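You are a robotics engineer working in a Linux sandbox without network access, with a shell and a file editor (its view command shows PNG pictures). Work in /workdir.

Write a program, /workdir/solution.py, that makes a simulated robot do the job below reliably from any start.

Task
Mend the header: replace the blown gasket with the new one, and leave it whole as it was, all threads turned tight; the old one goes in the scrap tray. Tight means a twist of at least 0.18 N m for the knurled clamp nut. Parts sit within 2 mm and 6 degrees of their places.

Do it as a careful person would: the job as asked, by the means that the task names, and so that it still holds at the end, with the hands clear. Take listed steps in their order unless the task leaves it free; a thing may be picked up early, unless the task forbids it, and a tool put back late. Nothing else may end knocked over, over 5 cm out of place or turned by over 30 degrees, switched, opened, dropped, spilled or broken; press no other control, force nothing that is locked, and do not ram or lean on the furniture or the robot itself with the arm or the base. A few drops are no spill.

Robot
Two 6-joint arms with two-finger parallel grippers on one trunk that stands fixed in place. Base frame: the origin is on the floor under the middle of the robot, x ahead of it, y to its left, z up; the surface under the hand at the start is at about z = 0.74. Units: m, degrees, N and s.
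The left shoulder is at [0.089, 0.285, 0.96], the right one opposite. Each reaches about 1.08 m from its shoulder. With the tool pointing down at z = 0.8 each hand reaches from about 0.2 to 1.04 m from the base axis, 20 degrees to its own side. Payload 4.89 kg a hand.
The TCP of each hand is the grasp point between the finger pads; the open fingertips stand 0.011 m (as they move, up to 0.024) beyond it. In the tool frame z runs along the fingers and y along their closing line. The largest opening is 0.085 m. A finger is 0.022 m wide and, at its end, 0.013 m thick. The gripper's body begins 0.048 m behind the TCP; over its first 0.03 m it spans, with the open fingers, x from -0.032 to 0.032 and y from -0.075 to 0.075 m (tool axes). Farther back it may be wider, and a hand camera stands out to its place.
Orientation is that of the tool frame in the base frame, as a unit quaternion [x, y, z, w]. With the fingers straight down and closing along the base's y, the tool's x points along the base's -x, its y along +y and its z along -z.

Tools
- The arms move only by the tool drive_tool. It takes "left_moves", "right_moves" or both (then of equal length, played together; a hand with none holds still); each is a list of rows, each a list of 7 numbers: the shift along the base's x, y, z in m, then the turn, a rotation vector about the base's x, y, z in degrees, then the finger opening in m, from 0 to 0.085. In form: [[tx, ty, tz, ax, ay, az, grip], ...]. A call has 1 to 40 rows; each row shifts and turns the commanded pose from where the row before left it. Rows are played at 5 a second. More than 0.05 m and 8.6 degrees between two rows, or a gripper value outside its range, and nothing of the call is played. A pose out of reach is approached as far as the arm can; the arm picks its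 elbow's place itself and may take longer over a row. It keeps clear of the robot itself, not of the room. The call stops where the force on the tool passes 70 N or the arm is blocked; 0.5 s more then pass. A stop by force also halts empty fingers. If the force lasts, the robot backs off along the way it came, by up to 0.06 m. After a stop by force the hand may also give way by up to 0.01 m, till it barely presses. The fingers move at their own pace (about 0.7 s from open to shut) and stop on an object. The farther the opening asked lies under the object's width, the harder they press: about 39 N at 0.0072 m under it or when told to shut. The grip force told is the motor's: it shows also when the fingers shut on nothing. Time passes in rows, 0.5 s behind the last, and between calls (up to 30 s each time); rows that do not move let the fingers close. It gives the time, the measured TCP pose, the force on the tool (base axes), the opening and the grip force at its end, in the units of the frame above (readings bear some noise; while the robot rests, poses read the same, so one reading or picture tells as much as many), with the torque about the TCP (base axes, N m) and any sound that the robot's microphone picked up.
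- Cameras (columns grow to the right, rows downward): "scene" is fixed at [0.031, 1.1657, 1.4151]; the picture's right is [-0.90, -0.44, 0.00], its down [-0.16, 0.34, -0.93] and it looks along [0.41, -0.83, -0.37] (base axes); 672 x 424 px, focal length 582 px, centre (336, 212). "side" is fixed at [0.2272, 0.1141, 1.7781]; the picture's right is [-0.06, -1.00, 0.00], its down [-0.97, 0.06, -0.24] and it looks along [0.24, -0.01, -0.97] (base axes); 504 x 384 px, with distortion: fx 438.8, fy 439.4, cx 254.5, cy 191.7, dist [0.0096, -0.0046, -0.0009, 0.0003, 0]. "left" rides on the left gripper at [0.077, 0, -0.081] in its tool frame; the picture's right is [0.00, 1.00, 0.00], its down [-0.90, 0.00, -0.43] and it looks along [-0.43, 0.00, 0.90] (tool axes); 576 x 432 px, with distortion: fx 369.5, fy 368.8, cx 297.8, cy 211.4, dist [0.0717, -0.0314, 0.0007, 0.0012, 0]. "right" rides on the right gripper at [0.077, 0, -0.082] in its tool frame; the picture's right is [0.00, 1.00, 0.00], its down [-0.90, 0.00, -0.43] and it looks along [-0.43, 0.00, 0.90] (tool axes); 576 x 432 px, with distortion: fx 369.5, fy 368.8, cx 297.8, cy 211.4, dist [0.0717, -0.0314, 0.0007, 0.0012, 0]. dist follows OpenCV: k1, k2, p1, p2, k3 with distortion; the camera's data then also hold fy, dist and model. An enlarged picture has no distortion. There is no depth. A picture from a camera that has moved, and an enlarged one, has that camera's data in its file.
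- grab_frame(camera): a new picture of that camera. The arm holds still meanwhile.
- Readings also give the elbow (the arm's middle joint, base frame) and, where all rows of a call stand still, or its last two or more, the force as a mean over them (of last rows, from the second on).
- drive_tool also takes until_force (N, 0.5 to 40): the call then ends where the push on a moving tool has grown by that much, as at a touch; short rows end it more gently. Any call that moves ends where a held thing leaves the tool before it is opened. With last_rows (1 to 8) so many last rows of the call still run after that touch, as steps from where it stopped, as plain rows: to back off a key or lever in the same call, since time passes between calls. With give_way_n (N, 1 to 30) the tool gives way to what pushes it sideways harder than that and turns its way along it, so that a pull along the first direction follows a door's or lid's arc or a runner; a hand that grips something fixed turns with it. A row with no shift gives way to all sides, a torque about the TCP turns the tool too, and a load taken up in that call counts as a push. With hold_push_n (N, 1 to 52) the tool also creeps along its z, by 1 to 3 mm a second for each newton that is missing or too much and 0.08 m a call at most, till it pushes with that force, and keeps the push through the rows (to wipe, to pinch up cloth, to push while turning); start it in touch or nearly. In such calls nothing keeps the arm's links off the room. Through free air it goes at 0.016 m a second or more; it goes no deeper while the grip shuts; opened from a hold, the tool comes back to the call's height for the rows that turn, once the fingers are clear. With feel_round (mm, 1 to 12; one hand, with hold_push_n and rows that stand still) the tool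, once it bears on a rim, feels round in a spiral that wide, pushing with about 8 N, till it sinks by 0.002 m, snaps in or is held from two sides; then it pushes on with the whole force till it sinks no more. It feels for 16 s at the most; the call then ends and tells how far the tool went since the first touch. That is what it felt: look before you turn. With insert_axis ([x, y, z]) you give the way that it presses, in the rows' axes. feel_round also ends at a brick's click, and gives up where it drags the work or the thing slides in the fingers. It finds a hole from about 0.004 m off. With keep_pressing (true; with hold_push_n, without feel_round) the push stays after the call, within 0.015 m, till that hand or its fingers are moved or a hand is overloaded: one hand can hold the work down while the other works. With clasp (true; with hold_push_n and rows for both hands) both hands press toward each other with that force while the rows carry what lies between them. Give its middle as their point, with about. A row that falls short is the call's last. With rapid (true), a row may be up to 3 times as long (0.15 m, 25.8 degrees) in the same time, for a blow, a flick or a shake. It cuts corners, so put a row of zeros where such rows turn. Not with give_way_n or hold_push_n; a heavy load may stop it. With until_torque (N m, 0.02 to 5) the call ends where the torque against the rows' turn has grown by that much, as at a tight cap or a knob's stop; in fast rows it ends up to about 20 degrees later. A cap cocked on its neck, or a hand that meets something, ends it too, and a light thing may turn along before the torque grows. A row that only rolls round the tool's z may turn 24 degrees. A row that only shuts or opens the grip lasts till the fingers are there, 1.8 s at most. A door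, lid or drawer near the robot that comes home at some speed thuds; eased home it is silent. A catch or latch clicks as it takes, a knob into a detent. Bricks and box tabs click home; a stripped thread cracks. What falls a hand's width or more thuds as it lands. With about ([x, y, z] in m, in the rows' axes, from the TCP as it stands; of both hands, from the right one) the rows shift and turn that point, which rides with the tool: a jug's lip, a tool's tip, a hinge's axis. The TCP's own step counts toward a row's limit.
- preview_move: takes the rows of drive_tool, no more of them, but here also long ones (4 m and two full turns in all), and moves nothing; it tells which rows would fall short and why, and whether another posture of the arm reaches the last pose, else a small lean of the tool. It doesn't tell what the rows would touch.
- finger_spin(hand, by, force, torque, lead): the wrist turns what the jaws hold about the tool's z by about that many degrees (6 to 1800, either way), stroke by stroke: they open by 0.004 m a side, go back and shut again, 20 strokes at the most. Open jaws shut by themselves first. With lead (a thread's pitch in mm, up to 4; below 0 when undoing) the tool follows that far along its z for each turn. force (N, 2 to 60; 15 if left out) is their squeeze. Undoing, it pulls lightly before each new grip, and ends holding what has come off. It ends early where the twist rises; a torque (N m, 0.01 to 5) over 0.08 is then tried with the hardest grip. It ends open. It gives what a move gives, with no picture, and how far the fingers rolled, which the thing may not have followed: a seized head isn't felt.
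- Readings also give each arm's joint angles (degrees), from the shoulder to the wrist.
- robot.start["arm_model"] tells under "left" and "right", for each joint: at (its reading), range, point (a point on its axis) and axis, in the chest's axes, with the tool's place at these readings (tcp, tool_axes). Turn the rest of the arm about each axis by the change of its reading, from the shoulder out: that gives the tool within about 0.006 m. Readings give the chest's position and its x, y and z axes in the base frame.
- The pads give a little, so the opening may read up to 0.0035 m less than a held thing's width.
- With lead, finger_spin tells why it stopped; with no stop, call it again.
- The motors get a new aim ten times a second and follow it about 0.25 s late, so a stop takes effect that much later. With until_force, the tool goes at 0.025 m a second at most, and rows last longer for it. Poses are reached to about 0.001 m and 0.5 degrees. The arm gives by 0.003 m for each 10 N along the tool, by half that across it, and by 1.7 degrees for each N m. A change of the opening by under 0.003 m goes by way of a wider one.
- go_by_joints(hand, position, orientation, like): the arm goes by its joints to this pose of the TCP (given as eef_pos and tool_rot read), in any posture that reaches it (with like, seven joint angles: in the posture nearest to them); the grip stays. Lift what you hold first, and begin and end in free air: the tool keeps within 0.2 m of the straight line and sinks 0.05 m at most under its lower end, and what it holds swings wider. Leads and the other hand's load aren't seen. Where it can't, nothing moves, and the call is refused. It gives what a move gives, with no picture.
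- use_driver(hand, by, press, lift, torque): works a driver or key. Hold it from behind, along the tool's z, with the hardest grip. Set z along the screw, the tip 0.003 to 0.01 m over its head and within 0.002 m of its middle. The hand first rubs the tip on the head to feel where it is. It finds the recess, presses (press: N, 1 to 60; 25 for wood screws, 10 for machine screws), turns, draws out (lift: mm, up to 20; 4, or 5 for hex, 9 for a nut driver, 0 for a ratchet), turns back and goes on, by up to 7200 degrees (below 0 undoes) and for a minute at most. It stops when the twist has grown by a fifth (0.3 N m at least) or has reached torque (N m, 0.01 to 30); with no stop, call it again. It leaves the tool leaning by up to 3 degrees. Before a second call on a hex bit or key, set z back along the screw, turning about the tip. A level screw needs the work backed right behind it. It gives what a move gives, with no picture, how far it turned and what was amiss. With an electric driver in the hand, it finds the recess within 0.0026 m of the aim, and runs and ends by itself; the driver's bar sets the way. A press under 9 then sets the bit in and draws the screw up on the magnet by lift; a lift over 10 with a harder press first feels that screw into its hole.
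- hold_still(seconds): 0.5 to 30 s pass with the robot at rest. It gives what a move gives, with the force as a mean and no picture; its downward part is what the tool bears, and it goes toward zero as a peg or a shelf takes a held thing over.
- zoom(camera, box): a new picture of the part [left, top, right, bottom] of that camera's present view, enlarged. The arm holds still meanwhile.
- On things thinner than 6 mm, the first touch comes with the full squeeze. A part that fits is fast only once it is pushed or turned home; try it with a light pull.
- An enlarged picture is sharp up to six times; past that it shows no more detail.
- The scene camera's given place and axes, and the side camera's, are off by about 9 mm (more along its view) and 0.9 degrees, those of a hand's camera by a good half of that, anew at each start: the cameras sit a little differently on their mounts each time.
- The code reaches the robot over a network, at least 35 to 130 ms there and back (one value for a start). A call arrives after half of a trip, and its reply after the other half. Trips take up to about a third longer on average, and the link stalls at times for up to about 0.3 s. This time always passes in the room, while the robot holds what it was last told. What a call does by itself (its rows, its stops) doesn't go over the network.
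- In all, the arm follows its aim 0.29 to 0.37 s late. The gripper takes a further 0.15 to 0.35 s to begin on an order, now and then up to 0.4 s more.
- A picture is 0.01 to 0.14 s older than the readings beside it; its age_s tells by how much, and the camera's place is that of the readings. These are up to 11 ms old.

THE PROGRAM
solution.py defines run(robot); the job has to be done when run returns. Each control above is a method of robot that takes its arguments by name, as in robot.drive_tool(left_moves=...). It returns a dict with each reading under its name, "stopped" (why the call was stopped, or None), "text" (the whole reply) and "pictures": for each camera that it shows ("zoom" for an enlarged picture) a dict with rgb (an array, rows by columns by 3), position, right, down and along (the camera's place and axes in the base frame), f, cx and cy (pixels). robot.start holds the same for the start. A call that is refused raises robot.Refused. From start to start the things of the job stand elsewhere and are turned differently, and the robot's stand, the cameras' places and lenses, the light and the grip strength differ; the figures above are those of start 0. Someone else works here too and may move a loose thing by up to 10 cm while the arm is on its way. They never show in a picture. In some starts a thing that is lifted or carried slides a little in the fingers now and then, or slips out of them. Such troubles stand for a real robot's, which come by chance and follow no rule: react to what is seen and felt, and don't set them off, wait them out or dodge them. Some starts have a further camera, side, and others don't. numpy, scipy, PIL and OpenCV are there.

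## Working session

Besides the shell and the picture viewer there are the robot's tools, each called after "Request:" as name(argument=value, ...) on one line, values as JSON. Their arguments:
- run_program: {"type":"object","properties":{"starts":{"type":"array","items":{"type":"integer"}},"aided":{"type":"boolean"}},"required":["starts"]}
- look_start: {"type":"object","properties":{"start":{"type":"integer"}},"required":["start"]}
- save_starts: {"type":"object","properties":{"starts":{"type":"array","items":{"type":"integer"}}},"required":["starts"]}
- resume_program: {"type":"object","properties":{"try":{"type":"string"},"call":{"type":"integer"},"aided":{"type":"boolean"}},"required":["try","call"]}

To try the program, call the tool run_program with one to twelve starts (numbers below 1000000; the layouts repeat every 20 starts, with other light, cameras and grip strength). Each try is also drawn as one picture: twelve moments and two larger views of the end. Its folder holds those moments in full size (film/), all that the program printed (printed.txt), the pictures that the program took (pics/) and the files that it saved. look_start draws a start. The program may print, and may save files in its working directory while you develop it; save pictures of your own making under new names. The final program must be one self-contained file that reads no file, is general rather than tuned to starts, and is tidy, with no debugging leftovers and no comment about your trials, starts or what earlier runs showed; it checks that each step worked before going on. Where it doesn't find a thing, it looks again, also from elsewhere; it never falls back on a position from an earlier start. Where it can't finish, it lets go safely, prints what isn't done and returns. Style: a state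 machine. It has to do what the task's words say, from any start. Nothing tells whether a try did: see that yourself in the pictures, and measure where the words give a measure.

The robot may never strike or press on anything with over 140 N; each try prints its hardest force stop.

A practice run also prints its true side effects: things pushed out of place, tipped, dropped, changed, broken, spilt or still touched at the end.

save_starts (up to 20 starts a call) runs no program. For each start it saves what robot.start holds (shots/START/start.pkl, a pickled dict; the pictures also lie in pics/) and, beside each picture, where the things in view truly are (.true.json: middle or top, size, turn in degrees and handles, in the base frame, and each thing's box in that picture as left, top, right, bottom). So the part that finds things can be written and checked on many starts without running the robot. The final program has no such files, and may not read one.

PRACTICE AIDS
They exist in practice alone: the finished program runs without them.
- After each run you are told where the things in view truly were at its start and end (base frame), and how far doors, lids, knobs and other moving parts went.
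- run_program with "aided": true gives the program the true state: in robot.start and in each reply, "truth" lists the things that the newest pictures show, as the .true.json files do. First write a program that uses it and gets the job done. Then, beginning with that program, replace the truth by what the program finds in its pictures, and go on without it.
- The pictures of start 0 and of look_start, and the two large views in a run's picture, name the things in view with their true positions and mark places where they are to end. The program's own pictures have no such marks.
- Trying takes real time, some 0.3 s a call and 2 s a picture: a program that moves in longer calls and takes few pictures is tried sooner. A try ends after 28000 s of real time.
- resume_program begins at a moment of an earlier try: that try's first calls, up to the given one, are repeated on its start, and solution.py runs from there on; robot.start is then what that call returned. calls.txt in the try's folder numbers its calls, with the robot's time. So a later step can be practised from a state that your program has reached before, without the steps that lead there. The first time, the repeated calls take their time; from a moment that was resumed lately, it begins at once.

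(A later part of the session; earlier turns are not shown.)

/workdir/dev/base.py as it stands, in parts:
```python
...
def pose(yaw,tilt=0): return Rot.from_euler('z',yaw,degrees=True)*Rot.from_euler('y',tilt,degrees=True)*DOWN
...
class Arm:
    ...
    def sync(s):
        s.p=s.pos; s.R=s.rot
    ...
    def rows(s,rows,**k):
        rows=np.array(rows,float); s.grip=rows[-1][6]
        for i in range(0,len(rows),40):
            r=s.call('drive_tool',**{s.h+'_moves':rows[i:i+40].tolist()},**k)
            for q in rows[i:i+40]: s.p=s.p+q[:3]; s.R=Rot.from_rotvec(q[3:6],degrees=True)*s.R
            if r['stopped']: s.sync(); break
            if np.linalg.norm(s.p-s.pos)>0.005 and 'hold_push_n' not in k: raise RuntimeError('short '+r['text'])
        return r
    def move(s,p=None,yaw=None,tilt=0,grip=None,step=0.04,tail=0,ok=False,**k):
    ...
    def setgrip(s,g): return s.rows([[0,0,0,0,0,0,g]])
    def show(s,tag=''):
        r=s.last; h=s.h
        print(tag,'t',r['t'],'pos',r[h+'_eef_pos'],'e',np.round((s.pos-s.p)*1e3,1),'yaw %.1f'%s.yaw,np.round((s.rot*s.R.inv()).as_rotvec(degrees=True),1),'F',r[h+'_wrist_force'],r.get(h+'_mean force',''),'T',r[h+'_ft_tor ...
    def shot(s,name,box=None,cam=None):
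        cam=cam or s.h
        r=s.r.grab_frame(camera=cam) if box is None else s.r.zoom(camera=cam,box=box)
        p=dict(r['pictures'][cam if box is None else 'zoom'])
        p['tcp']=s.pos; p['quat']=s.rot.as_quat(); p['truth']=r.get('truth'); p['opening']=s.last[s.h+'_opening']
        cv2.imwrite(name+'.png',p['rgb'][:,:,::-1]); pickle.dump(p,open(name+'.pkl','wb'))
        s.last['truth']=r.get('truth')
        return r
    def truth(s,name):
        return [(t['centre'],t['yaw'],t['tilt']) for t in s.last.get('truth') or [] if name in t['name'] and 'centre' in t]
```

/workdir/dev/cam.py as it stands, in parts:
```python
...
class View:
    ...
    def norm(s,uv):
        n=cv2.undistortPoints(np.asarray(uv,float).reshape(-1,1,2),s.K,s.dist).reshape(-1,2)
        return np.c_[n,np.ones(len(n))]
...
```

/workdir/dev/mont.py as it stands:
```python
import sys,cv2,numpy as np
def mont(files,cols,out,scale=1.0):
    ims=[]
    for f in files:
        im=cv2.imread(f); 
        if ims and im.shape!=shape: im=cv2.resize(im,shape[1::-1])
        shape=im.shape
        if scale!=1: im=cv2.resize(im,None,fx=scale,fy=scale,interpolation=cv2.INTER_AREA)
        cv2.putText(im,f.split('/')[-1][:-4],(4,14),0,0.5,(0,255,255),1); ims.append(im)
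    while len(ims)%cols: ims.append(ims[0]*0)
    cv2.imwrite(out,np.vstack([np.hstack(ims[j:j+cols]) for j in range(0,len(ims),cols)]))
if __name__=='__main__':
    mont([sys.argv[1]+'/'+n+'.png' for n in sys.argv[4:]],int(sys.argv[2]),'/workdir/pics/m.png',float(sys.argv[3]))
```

View /workdir/pics/o.png

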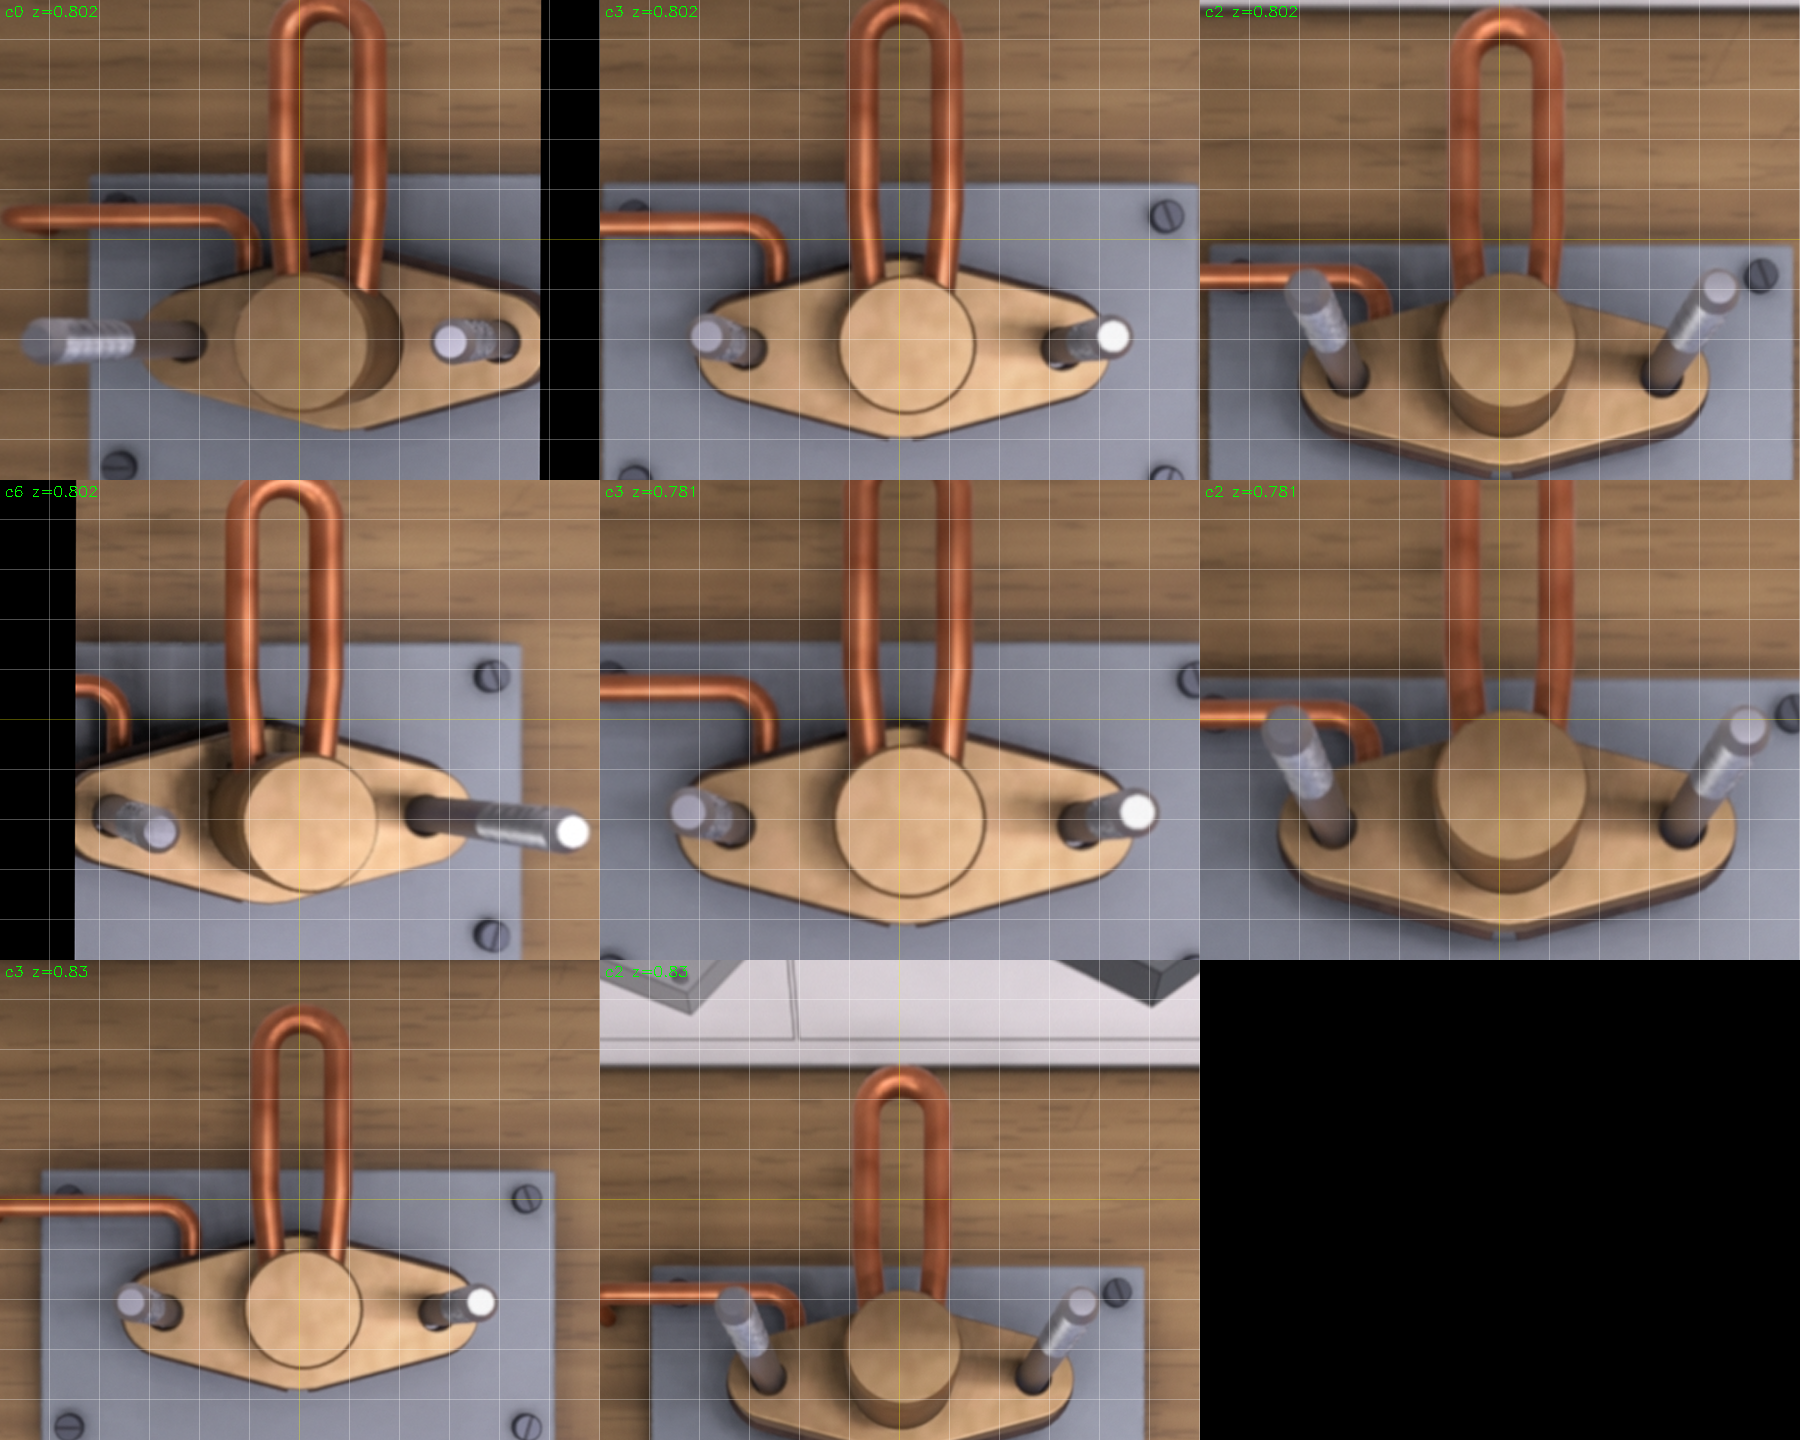

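```bash
cd /workdir; python3 - <<'EOF'
s=open('dev/base.py').read()
s=s.replace("""            for q in rows[i:i+40]: s.p=s.p+q[:3]; s.R=Rot.from_rotvec(q[3:6],degrees=True)*s.R
            if r['stopped']: s.sync(); break
""","""            p0=s.p.copy(); R0=s.R
            for q in rows[i:i+40]: s.p=s.p+q[:3]; s.R=Rot.from_rotvec(q[3:6],degrees=True)*s.R
            if r['stopped']:
                d=s.p-p0
                if "row's line" in r['stopped'] and np.linalg.norm(d)>1e-5 and not rows[:,3:6].round(1).any(): s.p=p0+d*np.dot(s.pos-p0,d)/np.dot(d,d)
                else: s.sync()
                break
""")
s+='''    def settle(s,n=3,tol=0.0005):
        t=s.p.copy()
        for i in range(n):
            e=t-s.pos
            if np.linalg.norm(e)<tol: break
            s.rows([[*(0.7*e),0,0,0,s.grip]])
'''
open('dev/base.py','w').write(s)
EOF
cat > dev/e6.py <<'EOF'
HX,HY=0.5267,0.1247
def down(b,z,f=4,step=0.001):
    n=int(np.ceil((b.p[2]-z)/step)); return b.rows([[0,0,(z-b.p[2])/n,0,0,0,b.grip]]*n,until_force=f)
def up(b,dz,name):
    for i in range(int(dz/0.02+.5)):
        r=b.rows([[0,0,0.004,0,0,0,b.grip]]*5,until_force=12); b.show('lift'); print(b.truth(name),b.truth('gasket'))
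        assert not r['stopped']
def run(robot):
    b=Arm(robot,'left')
    b.move([HX+0.032,HY,0.90],0,grip=0.038); b.move([HX+0.032,HY,0.81]); down(b,0.802); b.show('at loop'); b.shot('k0')
    b.setgrip(0.014); b.show('shut')
    assert b.last['left_grasp_force']>10
    up(b,0.08,'casting'); b.move(tail=2); b.show('held'); b.shot('k1'); b.shot('k1z',[110,120,486,402])
    b.move([0.552,-0.19,b.p[2]]); b.move([0.552,-0.19,0.778]); down(b,0.765); b.show('put'); print(b.truth('casting'))
    b.setgrip(0.045); b.move([0.53,-0.19,0.88],tail=2); b.shot('k2'); print(b.truth('casting'))
    k=0; H=np.array([HX,HY,0.79])
    for yaw,tilt,d in [(0,0,0.11),(0,15,0.12),(0,-35,0.10),(90,0,0.11)]:
        b.move(H-pose(yaw,tilt).apply([0,0,d])+[0,0,0.01],yaw,tilt,tail=2,grip=0.085)
        b.shot(f'g{k}',[130,85,466,337]); k+=1
    b.move([HX,HY,0.89],90,grip=0.058); b.move([HX,HY,0.795]); down(b,0.7845); b.show('at old'); b.shot('g4')
    b.setgrip(0.036); b.show('shut'); b.shot('g5'); print(b.truth('gasket'))
    assert b.last['left_grasp_force']>10
    up(b,0.08,'gasket'); b.move(tail=2); b.show('held'); b.shot('g6')
    b.move([0.395,-0.066,b.p[2]],87); b.move([0.395,-0.066,0.775]); down(b,0.76); b.show('tray'); b.shot('g7'); print(b.truth('gasket'))
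    b.setgrip(0.056); b.show('open'); b.move([0.395,-0.066,0.88],tail=2); b.shot('g8'); print(b.truth('gasket'))
    k=0; H=np.array([0.512,-0.073,0.76])
    for yaw,tilt,d in [(73,0,0.11),(73,-35,0.11),(-17,-45,0.11),(-17,15,0.12)]:
        b.move(H-pose(yaw,tilt).apply([0,0,d])+[0,0,0.01],yaw,tilt,tail=2,grip=0.085)
        b.shot(f'n{k}',[130,85,466,337]); k+=1
    b.move([0.512,-0.073,0.86],73,grip=0.058); b.move([0.512,-0.073,0.785]); down(b,0.7735); b.show('at new'); b.shot('n4')
    b.setgrip(0.036); b.show('shut'); b.shot('n5'); print(b.truth('gasket'))
    assert b.last['left_grasp_force']>10
    up(b,0.02,'gasket'); b.move(b.p+[0,0,0.07]); b.move([HX,HY,b.p[2]],90,tail=2); b.show('held'); b.shot('n6'); print(b.truth('gasket'))
    b.move([HX,HY,0.85],90,tail=2); b.show('over'); b.shot('n7'); print(b.truth('gasket'))
EOF
cat dev/base.py dev/e6.py > solution.py
```

```text
(no output)
```

Request:
resume_program(try="007_start0", call=125, aided=true)

```text
start 0: the program crashed; ended at 267 s after 6 calls; force stops 0; side effects: wh header is still touched; picture: runs/008_start0/film.png
truly, at the start (base frame, m): new gasket middle [0.512, -0.073, 0.759], turned -107.0 degrees; header casting middle [0.556, 0.125, 0.788], turned -90.0 degrees; clamp yoke middle [0.527, 0.125, 0.798], turned -90.0 degrees; knurled clamp nut middle [0.527, 0.16, 0.823], turned -90.0 degrees; knurled clamp nut middle [0.527, 0.09, 0.823], turned -90.0 degrees; blown gasket middle [0.527, 0.125, 0.771], turned -90.0 degrees; scrap tray top [0.395, -0.066, 0.744], turned -93.0 degrees; whistle lever middle [0.433, -0.259, 0.764], turned -90.0 degrees; gasket rest middle [0.512, -0.073, 0.749], turned -107.0 degrees; valve spring middle [0.363, -0.21, 0.759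], turned -90.0 degrees; steel ball middle [0.363, -0.26, 0.761], turned -90.0 degrees; scrap tray middle [0.395, -0.066, 0.751], turned -93.0 degrees; valve plunger middle [0.363, -0.315, 0.763], turned -90.0 degrees; acorn nut middle [0.439, -0.363, 0.763], turned -90.0 degrees; whistle leaflet middle [0.731, -0.385, 0.873], turned -90.0 degrees; wet header leaflet middle [0.731, 0.055, 0.873], turned -90.0 degrees
truly, at the end (base frame, m): new gasket middle [0.512, -0.073, 0.759], turned -107.0 degrees; header casting middle [0.554, 0.125, 0.794], turned -90.0 degrees; clamp yoke middle [0.409, 0.172, 0.757], turned -90.0 degrees; knurled clamp nut middle [0.37, 0.06, 0.748], turned 15.0 degrees; knurled clamp nut middle [0.419, 0.06, 0.748], turned 15.0 degrees; blown gasket middle [0.528, 0.125, 0.771], turned -90.0 degrees; scrap tray top [0.395, -0.066, 0.744], turned -93.0 degrees; wet header leaflet middle [0.731, 0.055, 0.873], turned -90.0 degrees; gasket rest middle [0.512, -0.073, 0.749], turned -107.0 degrees; scrap tray middle [0.395, -0.066, 0.751], turned -93.0 degrees; whistle bell middle [0.433, -0.485, 0.773], turned -90.0 degrees; spacer sleeve middle [0.433, -0.42, 0.771], turned -90.0 degrees; valve bonnet middle [0.363, -0.435, 0.768], turned -90.0 degrees; acorn nut middle [0.439, -0.363, 0.763], turned -90.0 degrees; copper washer middle [0.363, -0.5, 0.759], turned -90.0 degrees; pivot pin middle [0.36, -0.37, 0.761], turned -90.0 degrees
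at loop t 263.6 pos [0.5589, 0.1245, 0.802] e [ 0.2 -0.2  0. ] yaw -0.0 [-0.3 -0.2 -0.1] F [-0.3, -0.4, -0.4]  T [0.02, 0.02, -0.01] open 0.0383 gf 0.0  
shut t 265.3 pos [0.5588, 0.1245, 0.8019] e [ 0.1 -0.2 -0.1] yaw -0.0 [-0.3 -0.2 -0.1] F [0.3, -0.5, -0.1] [0.14, -0.28, 0.03] T [-0.12, 0.04, 0.01] open 0.0231 gf 32.0  
lift t 266.9 pos [0.5572, 0.1245, 0.8102] e [-1.5 -0.2  0. ] yaw -0.0 [-0.1  0.2 -0.1] F [-2.8, 0.9, -1.8]  T [0.0, 0.1, 0.02] open 0.0231 gf 31.9 stopped in row 5 (left hand): the force on the tool changed by as much 
[([0.554, 0.125, 0.794], -90.0, 7)] [([0.512, -0.073, 0.759], -107.0, 0), ([0.528, 0.125, 0.771], -90.0, 0), ([0.512, -0.073, 0.749], -107.0, 0)]
Traceback (most recent call last):
  File "solution.py", line 85, in run
    up(b,0.08,'casting'); b.move(tail=2); b.show('held'); b.shot('k1'); b.shot('k1z',[110,120,486,402])
    ~~^^^^^^^^^^^^^^^^^^
  File "solution.py", line 79, in up
    assert not r['stopped']
           ^^^^^^^^^^^^^^^^
AssertionError
```

```bash
cd /workdir; cat runs/008*/printed.txt | cut -c1-230; python3 dev/mont.py runs/008_start0 4 0.85 k0 k1 k1z k2 g0 g1 g2 g3 g5 g6 g7 g8 n0 n1 n2 n3 n4 n5 n6 n7
```

```text
at loop t 263.6 pos [0.5589, 0.1245, 0.802] e [ 0.2 -0.2  0. ] yaw -0.0 [-0.3 -0.2 -0.1] F [-0.3, -0.4, -0.4]  T [0.02, 0.02, -0.01] open 0.0383 gf 0.0  
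shut t 265.3 pos [0.5588, 0.1245, 0.8019] e [ 0.1 -0.2 -0.1] yaw -0.0 [-0.3 -0.2 -0.1] F [0.3, -0.5, -0.1] [0.14, -0.28, 0.03] T [-0.12, 0.04, 0.01] open 0.0231 gf 32.0  
lift t 266.9 pos [0.5572, 0.1245, 0.8102] e [-1.5 -0.2  0. ] yaw -0.0 [-0.1  0.2 -0.1] F [-2.8, 0.9, -1.8]  T [0.0, 0.1, 0.02] open 0.0231 gf 31.9 stopped in row 5 (left hand): the force on the tool changed by as much 
[([0.554, 0.125, 0.794], -90.0, 7)] [([0.512, -0.073, 0.759], -107.0, 0), ([0.528, 0.125, 0.771], -90.0, 0), ([0.512, -0.073, 0.749], -107.0, 0)]
Traceback (most recent call last):
  File "solution.py", line 85, in run
    up(b,0.08,'casting'); b.move(tail=2); b.show('held'); b.shot('k1'); b.shot('k1z',[110,120,486,402])
    ~~^^^^^^^^^^^^^^^^^^
  File "solution.py", line 79, in up
    assert not r['stopped']
           ^^^^^^^^^^^^^^^^
AssertionError[ WARN:0@0.024] global loadsave.cpp:275 findDecoder imread_('runs/008_start0/k1.png'): can't open/read file: check file path/integrity
Traceback (most recent call last):
  File "/workdir/dev/mont.py", line 13, in <module>
    mont([sys.argv[1]+'/'+n+'.png' for n in sys.argv[4:]],int(sys.argv[2]),'/workdir/pics/m.png',float(sys.argv[3]))
    ~~~~^^^^^^^^^^^^^^^^^^^^^^^^^^^^^^^^^^^^^^^^^^^^^^^^^^^^^^^^^^^^^^^^^^^^^^^^^^^^^^^^^^^^^^^^^^^^^^^^^^^^^^^^^^^^
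  File "/workdir/dev/mont.py", line 6, in mont
    if ims and im.shape!=shape: im=cv2.resize(im,shape[1::-1])
               ^^^^^^^^
AttributeError: 'NoneType' object has no attribute 'shape'
```

View /workdir/pics/m.png

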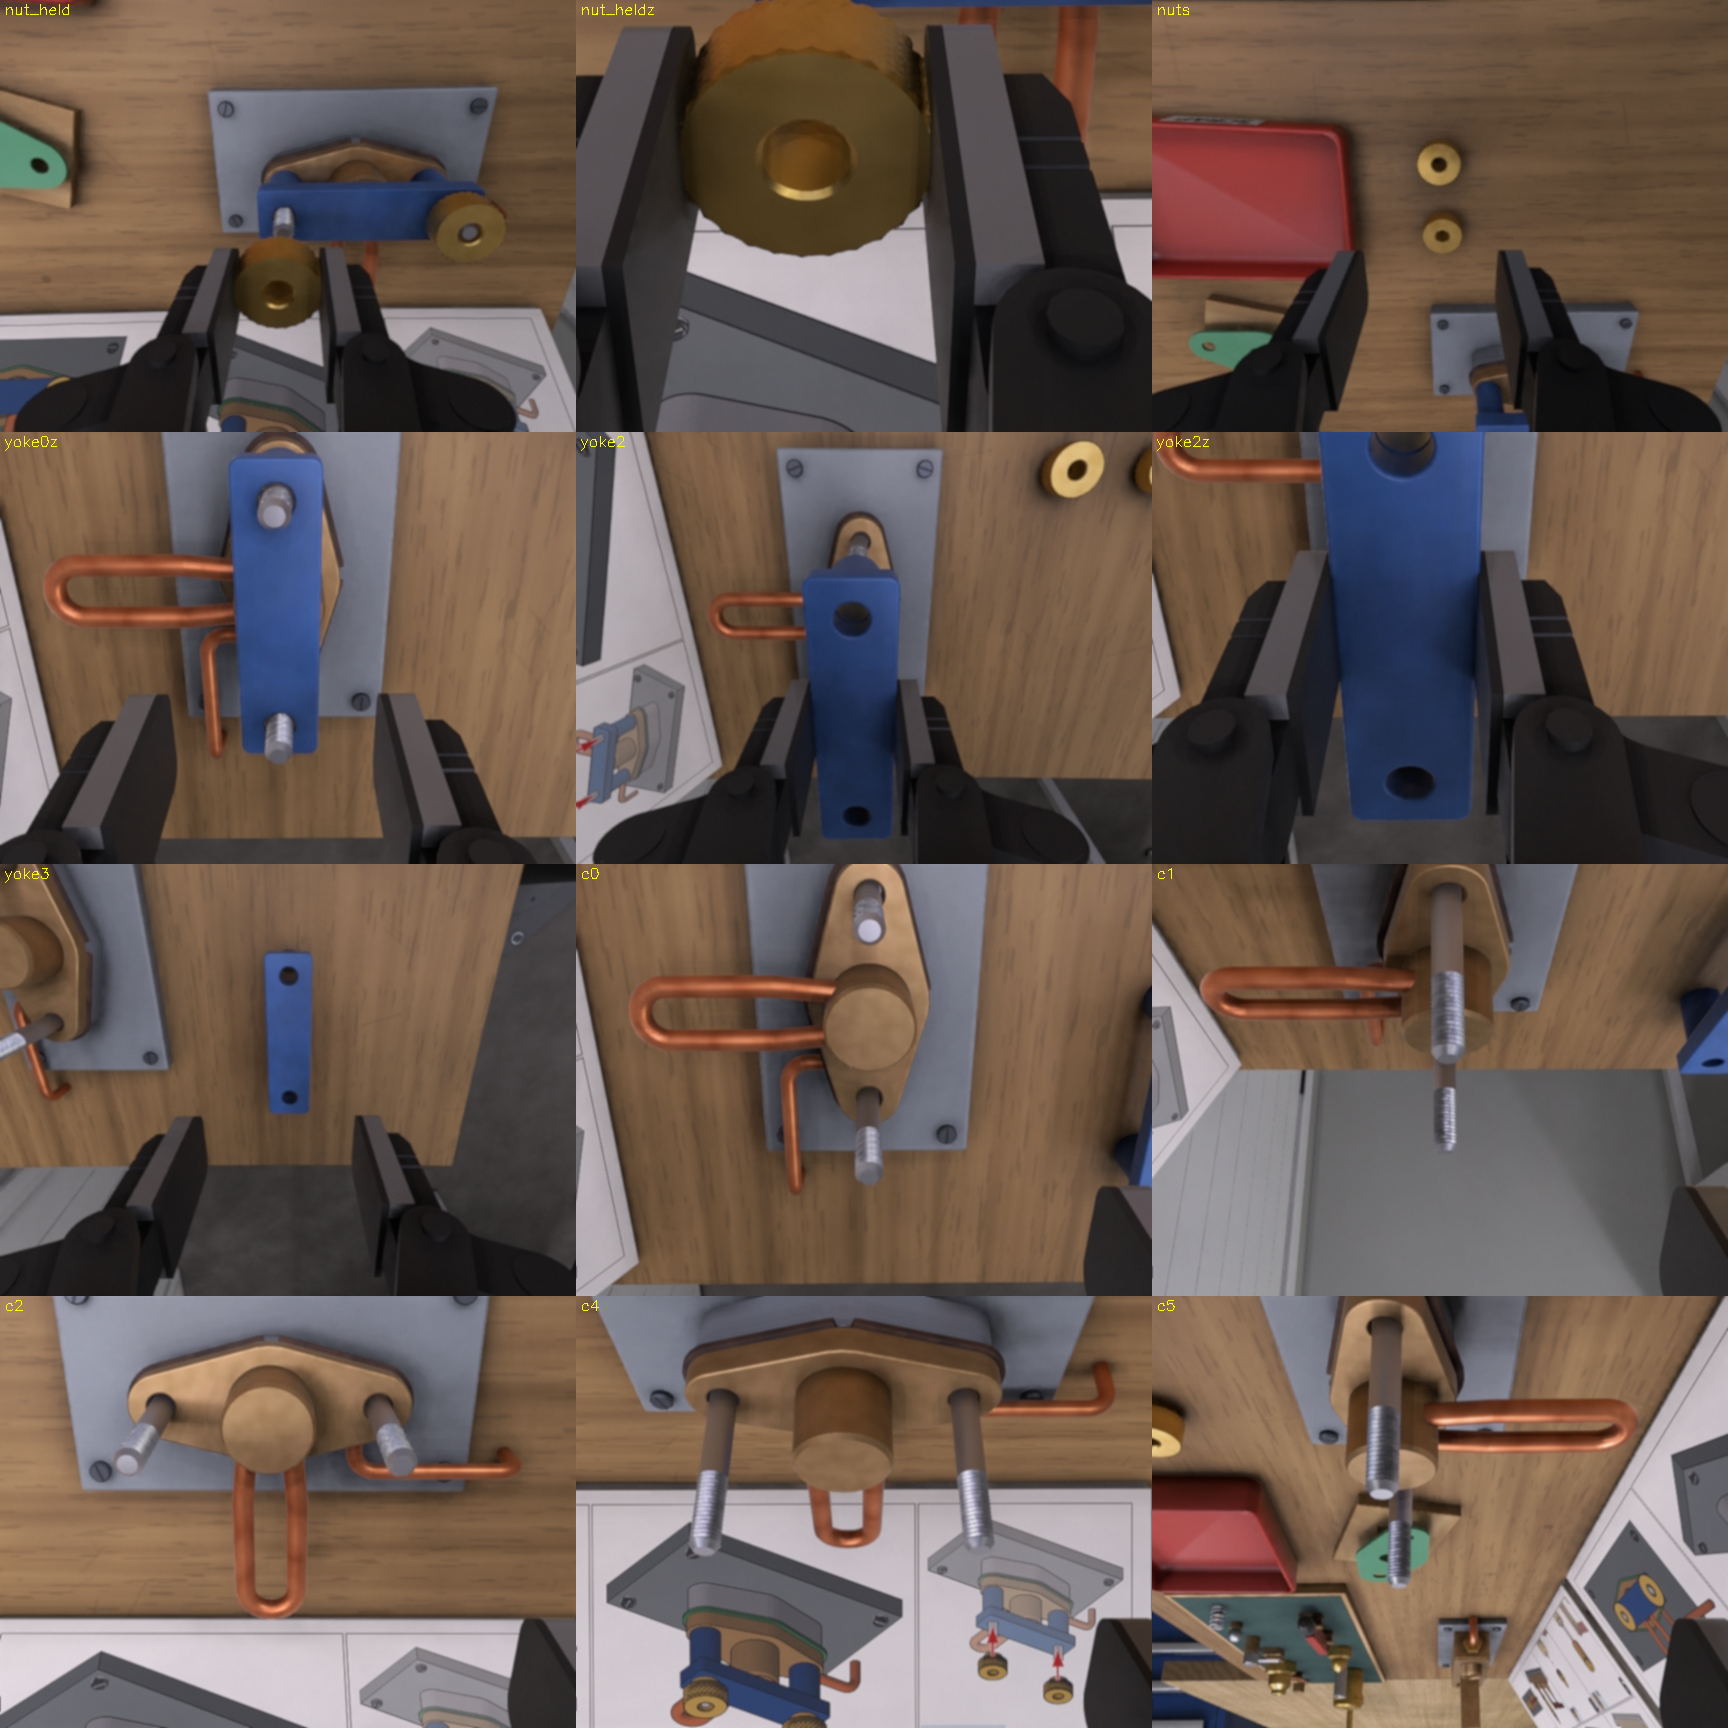

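```bash
cd /workdir; python3 - <<'EOF'
s=open('dev/e6.py').read()
s=s.replace("""b.move([HX+0.032,HY,0.90],0,grip=0.038); b.move([HX+0.032,HY,0.81]); down(b,0.802); b.show('at loop'); b.shot('k0')
    b.setgrip(0.014)""","""b.move([HX,HY,0.90],90,grip=0.040); b.move([HX,HY,0.83]); down(b,0.812,3); b.show('touch loop')
    b.move(b.p+[0,0,0.0015]); b.show('at boss'); b.shot('k0')
    b.setgrip(0.018)""")
s=s.replace("b.move([0.552,-0.19,b.p[2]]); b.move([0.552,-0.19,0.778]); down(b,0.765)","b.move([0.52,-0.19,b.p[2]]); b.move([0.52,-0.19,0.795]); down(b,0.78)")
open('dev/e6.py','w').write(s)
EOF
cat dev/base.py dev/e6.py > solution.py; rm pics/m.png
```

```text
(no output)
```

Request:
resume_program(try="007_start0", call=125, aided=true)

```text
start 0: the program ran to its end; ended at 354 s after 66 calls; force stops 0; side effects: wh gasket is still touched; picture: runs/009_start0/film.png
truly, at the start (base frame, m): new gasket middle [0.512, -0.073, 0.759], turned -107.0 degrees; header casting middle [0.556, 0.125, 0.788], turned -90.0 degrees; clamp yoke middle [0.527, 0.125, 0.798], turned -90.0 degrees; knurled clamp nut middle [0.527, 0.16, 0.823], turned -90.0 degrees; knurled clamp nut middle [0.527, 0.09, 0.823], turned -90.0 degrees; blown gasket middle [0.527, 0.125, 0.771], turned -90.0 degrees; scrap tray top [0.395, -0.066, 0.744], turned -93.0 degrees; whistle lever middle [0.433, -0.259, 0.764], turned -90.0 degrees; gasket rest middle [0.512, -0.073, 0.749], turned -107.0 degrees; valve spring middle [0.363, -0.21, 0.759], turned -90.0 degrees; steel ball middle [0.363, -0.26, 0.761], turned -90.0 degrees; scrap tray middle [0.395, -0.066, 0.751], turned -93.0 degrees; valve plunger middle [0.363, -0.315, 0.763], turned -90.0 degrees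; acorn nut middle [0.439, -0.363, 0.763], turned -90.0 degrees; whistle leaflet middle [0.731, -0.385, 0.873], turned -90.0 degrees; wet header leaflet middle [0.731, 0.055, 0.873], turned -90.0 degrees
truly, at the end (base frame, m): new gasket middle [0.525, 0.125, 0.836], turned -90.0 degrees; header casting middle [0.549, -0.187, 0.756], turned -90.0 degrees; clamp yoke middle [0.409, 0.172, 0.757], turned -90.0 degrees; knurled clamp nut middle [0.37, 0.06, 0.748], turned 15.0 degrees; knurled clamp nut middle [0.419, 0.06, 0.748], turned 15.0 degrees; blown gasket middle [0.396, -0.067, 0.745], turned -93.0 degrees; scrap tray top [0.395, -0.066, 0.744], turned -93.0 degrees; wet header leaflet middle [0.731, 0.055, 0.873], turned -90.0 degrees; gasket rest middle [0.512, -0.073, 0.749], turned -107.0 degrees; scrap tray middle [0.395, -0.066, 0.751], turned -93.0 degrees; whistle bell middle [0.433, -0.485, 0.773], turned -90.0 degrees; spacer sleeve middle [0.433, -0.42, 0.771], turned -90.0 degrees; valve bonnet middle [0.363, -0.435, 0.768], turned -90.0 degrees; acorn nut middle [0.439, -0.363, 0.763], turned -90.0 degrees; copper washer middle [0.363, -0.5, 0.759], turned -90.0 degrees; pivot pin middle [0.36, -0.37, 0.761], turned -90.0 degrees
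6, 0.1247, 0.8647] e [-0.1  0.   0.2] yaw 90.0 [ 0.2  0.  -0.4] F [-0.5, -1.0, -0.1]  T [0.01, 0.03, -0.01] open 0.0436 gf 30.7  
[([0.512, -0.073, 0.759], -107.0, 0), ([0.527, 0.124, 0.851], -90.0, 0), ([0.512, -0.073, 0.749], -107.0, 0)] [([0.512, -0.073, 0.759], -107.0, 0), ([0.527, 0.124, 0.851], -90.0, 0), ([0.512, -0.073, 0.749], -107.0, 0)]
held t 317.2 pos [0.5266, 0.1247, 0.8646] e [-0.1  0.   0.1] yaw 90.0 [ 0.2 -0.  -0.4] F [0.6, 1.0, 1.0] [-0.03, 0.26, -0.01] T [-0.03, -0.03, 0.01] open 0.0436 gf 30.1  
tray t 323.6 pos [0.3955, -0.0662, 0.7664] e [ 0.5 -0.2  0. ] yaw 87.0 [-0.1 -0.4 -0.1] F [-0.5, -0.3, 0.3]  T [0.01, 0.01, 0.02] open 0.0436 gf 30.2 stopped in row 13 (left hand): the force on the tool changed by as muc 
[([0.512, -0.073, 0.759], -107.0, 0), ([0.396, -0.067, 0.753], -93.0, 0), ([0.512, -0.073, 0.749], -107.0, 0)]
open t 325.0 pos [0.3955, -0.0662, 0.7664] e [ 0.5 -0.2  0. ] yaw 87.0 [-0.1 -0.4 -0.1] F [0.2, 0.0, -1.4] [-0.07, 0.07, 0.26] T [-0.02, 0.01, -0.01] open 0.0562 gf 0.1  
[([0.512, -0.073, 0.759], -107.0, 0), ([0.396, -0.067, 0.745], -93.0, 0), ([0.512, -0.073, 0.749], -107.0, 0)]
at new t 345.4 pos [0.5127, -0.0741, 0.7733] e [ 0.7 -1.1 -0.2] yaw 73.0 [ 0.  -0.3 -0.2] F [-0.6, -0.2, -0.1]  T [0.01, -0.02, 0.01] open 0.0581 gf 0.1  
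shut t 347.7 pos [0.5126, -0.0741, 0.7734] e [ 0.6 -1.1 -0.1] yaw 73.0 [ 0.  -0.3 -0.2] F [-0.2, 0.2, 0.4] [-0.02, 0.08, 0.21] T [-0.02, 0.02, 0.02] open 0.0441 gf 30.9  
[([0.513, -0.073, 0.759], -107.0, 1), ([0.396, -0.067, 0.745], -93.0, 0), ([0.512, -0.073, 0.749], -107.0, 0)]
lift t 349.5 pos [0.5123, -0.074, 0.7922] e [ 0.3 -1.  -1.3] yaw 73.0 [ 0.1 -0.1 -0.2] F [1.1, -0.6, -1.0]  T [0.0, 0.0, -0.01] open 0.0441 gf 30.1  
[([0.513, -0.073, 0.778], -107.0, 1), ([0.396, -0.067, 0.745], -93.0, 0), ([0.512, -0.073, 0.749], -107.0, 0)] [([0.513, -0.073, 0.778], -107.0, 1), ([0.396, -0.067, 0.745], -93.0, 0), ([0.512, -0.073, 0.749], -107.0, 0)]
held t 352.7 pos [0.5245, 0.124, 0.8632] e [-2.2 -0.7 -0.3] yaw 90.0 [ 0.2  0.  -0.3] F [-0.7, -0.5, -0.2] [0.07, 0.98, -0.06] T [0.0, -0.01, 0.01] open 0.0441 gf 30.8  
[([0.525, 0.125, 0.849], -90.0, 1), ([0.396, -0.067, 0.745], -93.0, 0), ([0.512, -0.073, 0.749], -107.0, 0)]
over t 354.1 pos [0.5253, 0.1244, 0.85] e [-1.4 -0.3  0. ] yaw 90.0 [ 0.2 -0.  -0.3] F [-0.2, -0.1, 0.5] [0.11, 0.2, -0.27] T [0.01, 0.01, 0.02] open 0.0441 gf 30.4  
[([0.525, 0.125, 0.836], -90.0, 1), ([0.396, -0.067, 0.745], -93.0, 0), ([0.512, -0.073, 0.749], -107.0, 0)]
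```

```bash
cd /workdir; cat runs/009*/printed.txt | cut -c1-230; python3 dev/mont.py runs/009_start0 4 0.85 k0 k1 k1z k2 g0 g1 g2 g3 g5 g6 g7 g8 n0 n1 n2 n3 n4 n5 n6 n7
```

```text
touch loop t 267.1 pos [0.5264, 0.1247, 0.8158] e [-0.3  0.   0. ] yaw 90.0 [ 0.2 -0.2 -0.2] F [-0.1, 0.0, -0.1]  T [-0.01, -0.02, -0.02] open 0.0401 gf 0.1 stopped in row 17 (left hand): the force on the tool changed by as muc 
at boss t 268.1 pos [0.5269, 0.1239, 0.8177] e [ 0.2 -0.8  0.4] yaw 90.0 [ 0.2 -0.2 -0.2] F [0.5, 0.4, -0.1]  T [-0.02, 0.04, -0.02] open 0.0401 gf 0.1  
shut t 269.5 pos [0.5269, 0.1238, 0.8176] e [ 0.2 -0.9  0.3] yaw 90.0 [ 0.2 -0.2 -0.2] F [-0.6, -0.3, 0.0] [-0.08, -0.17, 0.09] T [-0.03, 0.02, 0.0] open 0.028 gf 36.4  
lift t 271.2 pos [0.5262, 0.1245, 0.8373] e [-0.5 -0.2  0. ] yaw 90.0 [ 0.1 -0.2 -0.2] F [3.1, 0.0, -4.1]  T [-0.03, -0.08, -0.03] open 0.028 gf 36.1  
[([0.555, 0.126, 0.808], -90.0, 0)] [([0.512, -0.073, 0.759], -107.0, 0), ([0.526, 0.124, 0.771], -90.0, 0), ([0.512, -0.073, 0.749], -107.0, 0)]
lift t 272.9 pos [0.5263, 0.1244, 0.8574] e [-0.4 -0.3  0.1] yaw 90.0 [ 0.2 -0.2 -0.2] F [0.4, -0.6, -2.9]  T [0.0, 0.0, 0.01] open 0.028 gf 36.2  
[([0.555, 0.126, 0.828], -90.0, 0)] [([0.512, -0.073, 0.759], -107.0, 0), ([0.526, 0.124, 0.771], -90.0, 0), ([0.512, -0.073, 0.749], -107.0, 0)]
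lift t 274.6 pos [0.5263, 0.1242, 0.8777] e [-0.4 -0.5  0.4] yaw 90.0 [ 0.2 -0.2 -0.2] F [0.3, 0.3, -2.8]  T [0.0, 0.01, 0.02] open 0.028 gf 36.3  
[([0.555, 0.126, 0.848], -90.0, 0)] [([0.512, -0.073, 0.759], -107.0, 0), ([0.526, 0.124, 0.771], -90.0, 0), ([0.512, -0.073, 0.749], -107.0, 0)]
lift t 276.3 pos [0.5255, 0.1254, 0.8974] e [-1.2  0.7  0.1] yaw 90.0 [ 0.2 -0.2 -0.2] F [-0.6, -0.4, -3.0]  T [-0.01, 0.01, -0.01] open 0.028 gf 36.0  
[([0.555, 0.127, 0.868], -90.0, 0)] [([0.512, -0.073, 0.759], -107.0, 0), ([0.526, 0.124, 0.771], -90.0, 0), ([0.512, -0.073, 0.749], -107.0, 0)]
held t 277.6 pos [0.5256, 0.1254, 0.8973] e [-1.1  0.7  0. ] yaw 90.0 [ 0.2 -0.2 -0.2] F [-0.6, 0.1, -3.3] [-0.06, 0.13, -3.32] T [0.01, 0.07, 0.03] open 0.028 gf 36.3  
put t 285.2 pos [0.5201, -0.1885, 0.7857] e [0.1 1.5 0. ] yaw 90.0 [ 0.2 -0.2 -0.2] F [-0.3, -0.4, -2.2]  T [0.01, 0.02, -0.01] open 0.028 gf 36.3 stopped in row 12 (left hand): the force on the tool changed by as muc 
[([0.549, -0.187, 0.756], -90.0, 0)]
[([0.549, -0.187, 0.756], -90.0, 0)]
at old t 307.4 pos [0.5268, 0.1245, 0.7845] e [ 0.1 -0.2 -0. ] yaw 90.0 [ 0.2  0.  -0.4] F [0.0, -0.4, 0.7]  T [0.07, 0.01, 0.02] open 0.0584 gf 0.0  
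shut t 309.0 pos [0.5268, 0.1245, 0.7846] e [ 0.1 -0.2  0.1] yaw 90.0 [ 0.2  0.  -0.4] F [-0.4, 0.0, 1.1] [-0.04, -0.13, -0.07] T [-0.01, 0.01, 0.01] open 0.0436 gf 30.4  
[([0.512, -0.073, 0.759], -107.0, 0), ([0.527, 0.124, 0.771], -90.0, 0), ([0.512, -0.073, 0.749], -107.0, 0)]
lift t 310.8 pos [0.5271, 0.1245, 0.8052] e [ 0.4 -0.2  0.7] yaw 90.0 [ 0.2  0.  -0.4] F [-0.2, 1.3, -0.7]  T [0.0, 0.02, 0.01] open 0.0436 gf 30.5  
[([0.512, -0.073, 0.759], -107.0, 0), ([0.527, 0.124, 0.791], -90.0, 0), ([0.512, -0.073, 0.749], -107.0, 0)] [([0.512, -0.073, 0.759], -107.0, 0), ([0.527, 0.124, 0.791], -90.0, 0), ([0.512, -0.073, 0.749], -107.0, 0)]
lift t 312.5 pos [0.5264, 0.1257, 0.8248] e [-0.3  1.   0.3] yaw 90.0 [ 0.2  0.  -0.4] F [0.2, -0.6, 0.1]  T [-0.04, 0.0, 0.03] open 0.0436 gf 30.6  
[([0.512, -0.073, 0.759], -107.0, 0), ([0.526, 0.125, 0.811], -90.0, 0), ([0.512, -0.073, 0.749], -107.0, 0)] [([0.512, -0.073, 0.759], -107.0, 0), ([0.526, 0.125, 0.811], -90.0, 0), ([0.512, -0.073, 0.749], -107.0, 0)]
lift t 314.2 pos [0.5264, 0.1248, 0.8453] e [-0.3  0.1  0.8] yaw 90.0 [ 0.2  0.  -0.4] F [0.2, 0.0, -0.5]  T [0.02, 0.0, 0.04] open 0.0436 gf 30.0  
[([0.512, -0.073, 0.759], -107.0, 0), ([0.527, 0.124, 0.831], -90.0, 0), ([0.512, -0.073, 0.749], -107.0, 0)] [([0.512, -0.073, 0.759], -107.0, 0), ([0.527, 0.124, 0.831], -90.0, 0), ([0.512, -0.073, 0.749], -107.0, 0)]
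lift t 315.9 pos [0.5266, 0.1247, 0.8647] e [-0.1  0.   0.2] yaw 90.0 [ 0.2  0.  -0.4] F [-0.5, -1.0, -0.1]  T [0.01, 0.03, -0.01] open 0.0436 gf 30.7  
[([0.512, -0.073, 0.759], -107.0, 0), ([0.527, 0.124, 0.851], -90.0, 0), ([0.512, -0.073, 0.749], -107.0, 0)] [([0.512, -0.073, 0.759], -107.0, 0), ([0.527, 0.124, 0.851], -90.0, 0), ([0.512, -0.073, 0.749], -107.0, 0)]
held t 317.2 pos [0.5266, 0.1247, 0.8646] e [-0.1  0.   0.1] yaw 90.0 [ 0.2 -0.  -0.4] F [0.6, 1.0, 1.0] [-0.03, 0.26, -0.01] T [-0.03, -0.03, 0.01] open 0.0436 gf 30.1  
tray t 323.6 pos [0.3955, -0.0662, 0.7664] e [ 0.5 -0.2  0. ] yaw 87.0 [-0.1 -0.4 -0.1] F [-0.5, -0.3, 0.3]  T [0.01, 0.01, 0.02] open 0.0436 gf 30.2 stopped in row 13 (left hand): the force on the tool changed by as muc 
[([0.512, -0.073, 0.759], -107.0, 0), ([0.396, -0.067, 0.753], -93.0, 0), ([0.512, -0.073, 0.749], -107.0, 0)]
open t 325.0 pos [0.3955, -0.0662, 0.7664] e [ 0.5 -0.2  0. ] yaw 87.0 [-0.1 -0.4 -0.1] F [0.2, 0.0, -1.4] [-0.07, 0.07, 0.26] T [-0.02, 0.01, -0.01] open 0.0562 gf 0.1  
[([0.512, -0.073, 0.759], -107.0, 0), ([0.396, -0.067, 0.745], -93.0, 0), ([0.512, -0.073, 0.749], -107.0, 0)]
at new t 345.4 pos [0.5127, -0.0741, 0.7733] e [ 0.7 -1.1 -0.2] yaw 73.0 [ 0.  -0.3 -0.2] F [-0.6, -0.2, -0.1]  T [0.01, -0.02, 0.01] open 0.0581 gf 0.1  
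shut t 347.7 pos [0.5126, -0.0741, 0.7734] e [ 0.6 -1.1 -0.1] yaw 73.0 [ 0.  -0.3 -0.2] F [-0.2, 0.2, 0.4] [-0.02, 0.08, 0.21] T [-0.02, 0.02, 0.02] open 0.0441 gf 30.9  
[([0.513, -0.073, 0.759], -107.0, 1), ([0.396, -0.067, 0.745], -93.0, 0), ([0.512, -0.073, 0.749], -107.0, 0)]
lift t 349.5 pos [0.5123, -0.074, 0.7922] e [ 0.3 -1.  -1.3] yaw 73.0 [ 0.1 -0.1 -0.2] F [1.1, -0.6, -1.0]  T [0.0, 0.0, -0.01] open 0.0441 gf 30.1  
[([0.513, -0.073, 0.778], -107.0, 1), ([0.396, -0.067, 0.745], -93.0, 0), ([0.512, -0.073, 0.749], -107.0, 0)] [([0.513, -0.073, 0.778], -107.0, 1), ([0.396, -0.067, 0.745], -93.0, 0), ([0.512, -0.073, 0.749], -107.0, 0)]
held t 352.7 pos [0.5245, 0.124, 0.8632] e [-2.2 -0.7 -0.3] yaw 90.0 [ 0.2  0.  -0.3] F [-0.7, -0.5, -0.2] [0.07, 0.98, -0.06] T [0.0, -0.01, 0.01] open 0.0441 gf 30.8  
[([0.525, 0.125, 0.849], -90.0, 1), ([0.396, -0.067, 0.745], -93.0, 0), ([0.512, -0.073, 0.749], -107.0, 0)]
over t 354.1 pos [0.5253, 0.1244, 0.85] e [-1.4 -0.3  0. ] yaw 90.0 [ 0.2 -0.  -0.3] F [-0.2, -0.1, 0.5] [0.11, 0.2, -0.27] T [0.01, 0.01, 0.02] open 0.0441 gf 30.4  
[([0.525, 0.125, 0.836], -90.0, 1), ([0.396, -0.067, 0.745], -93.0, 0), ([0.512, -0.073, 0.749], -107.0, 0)]
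```

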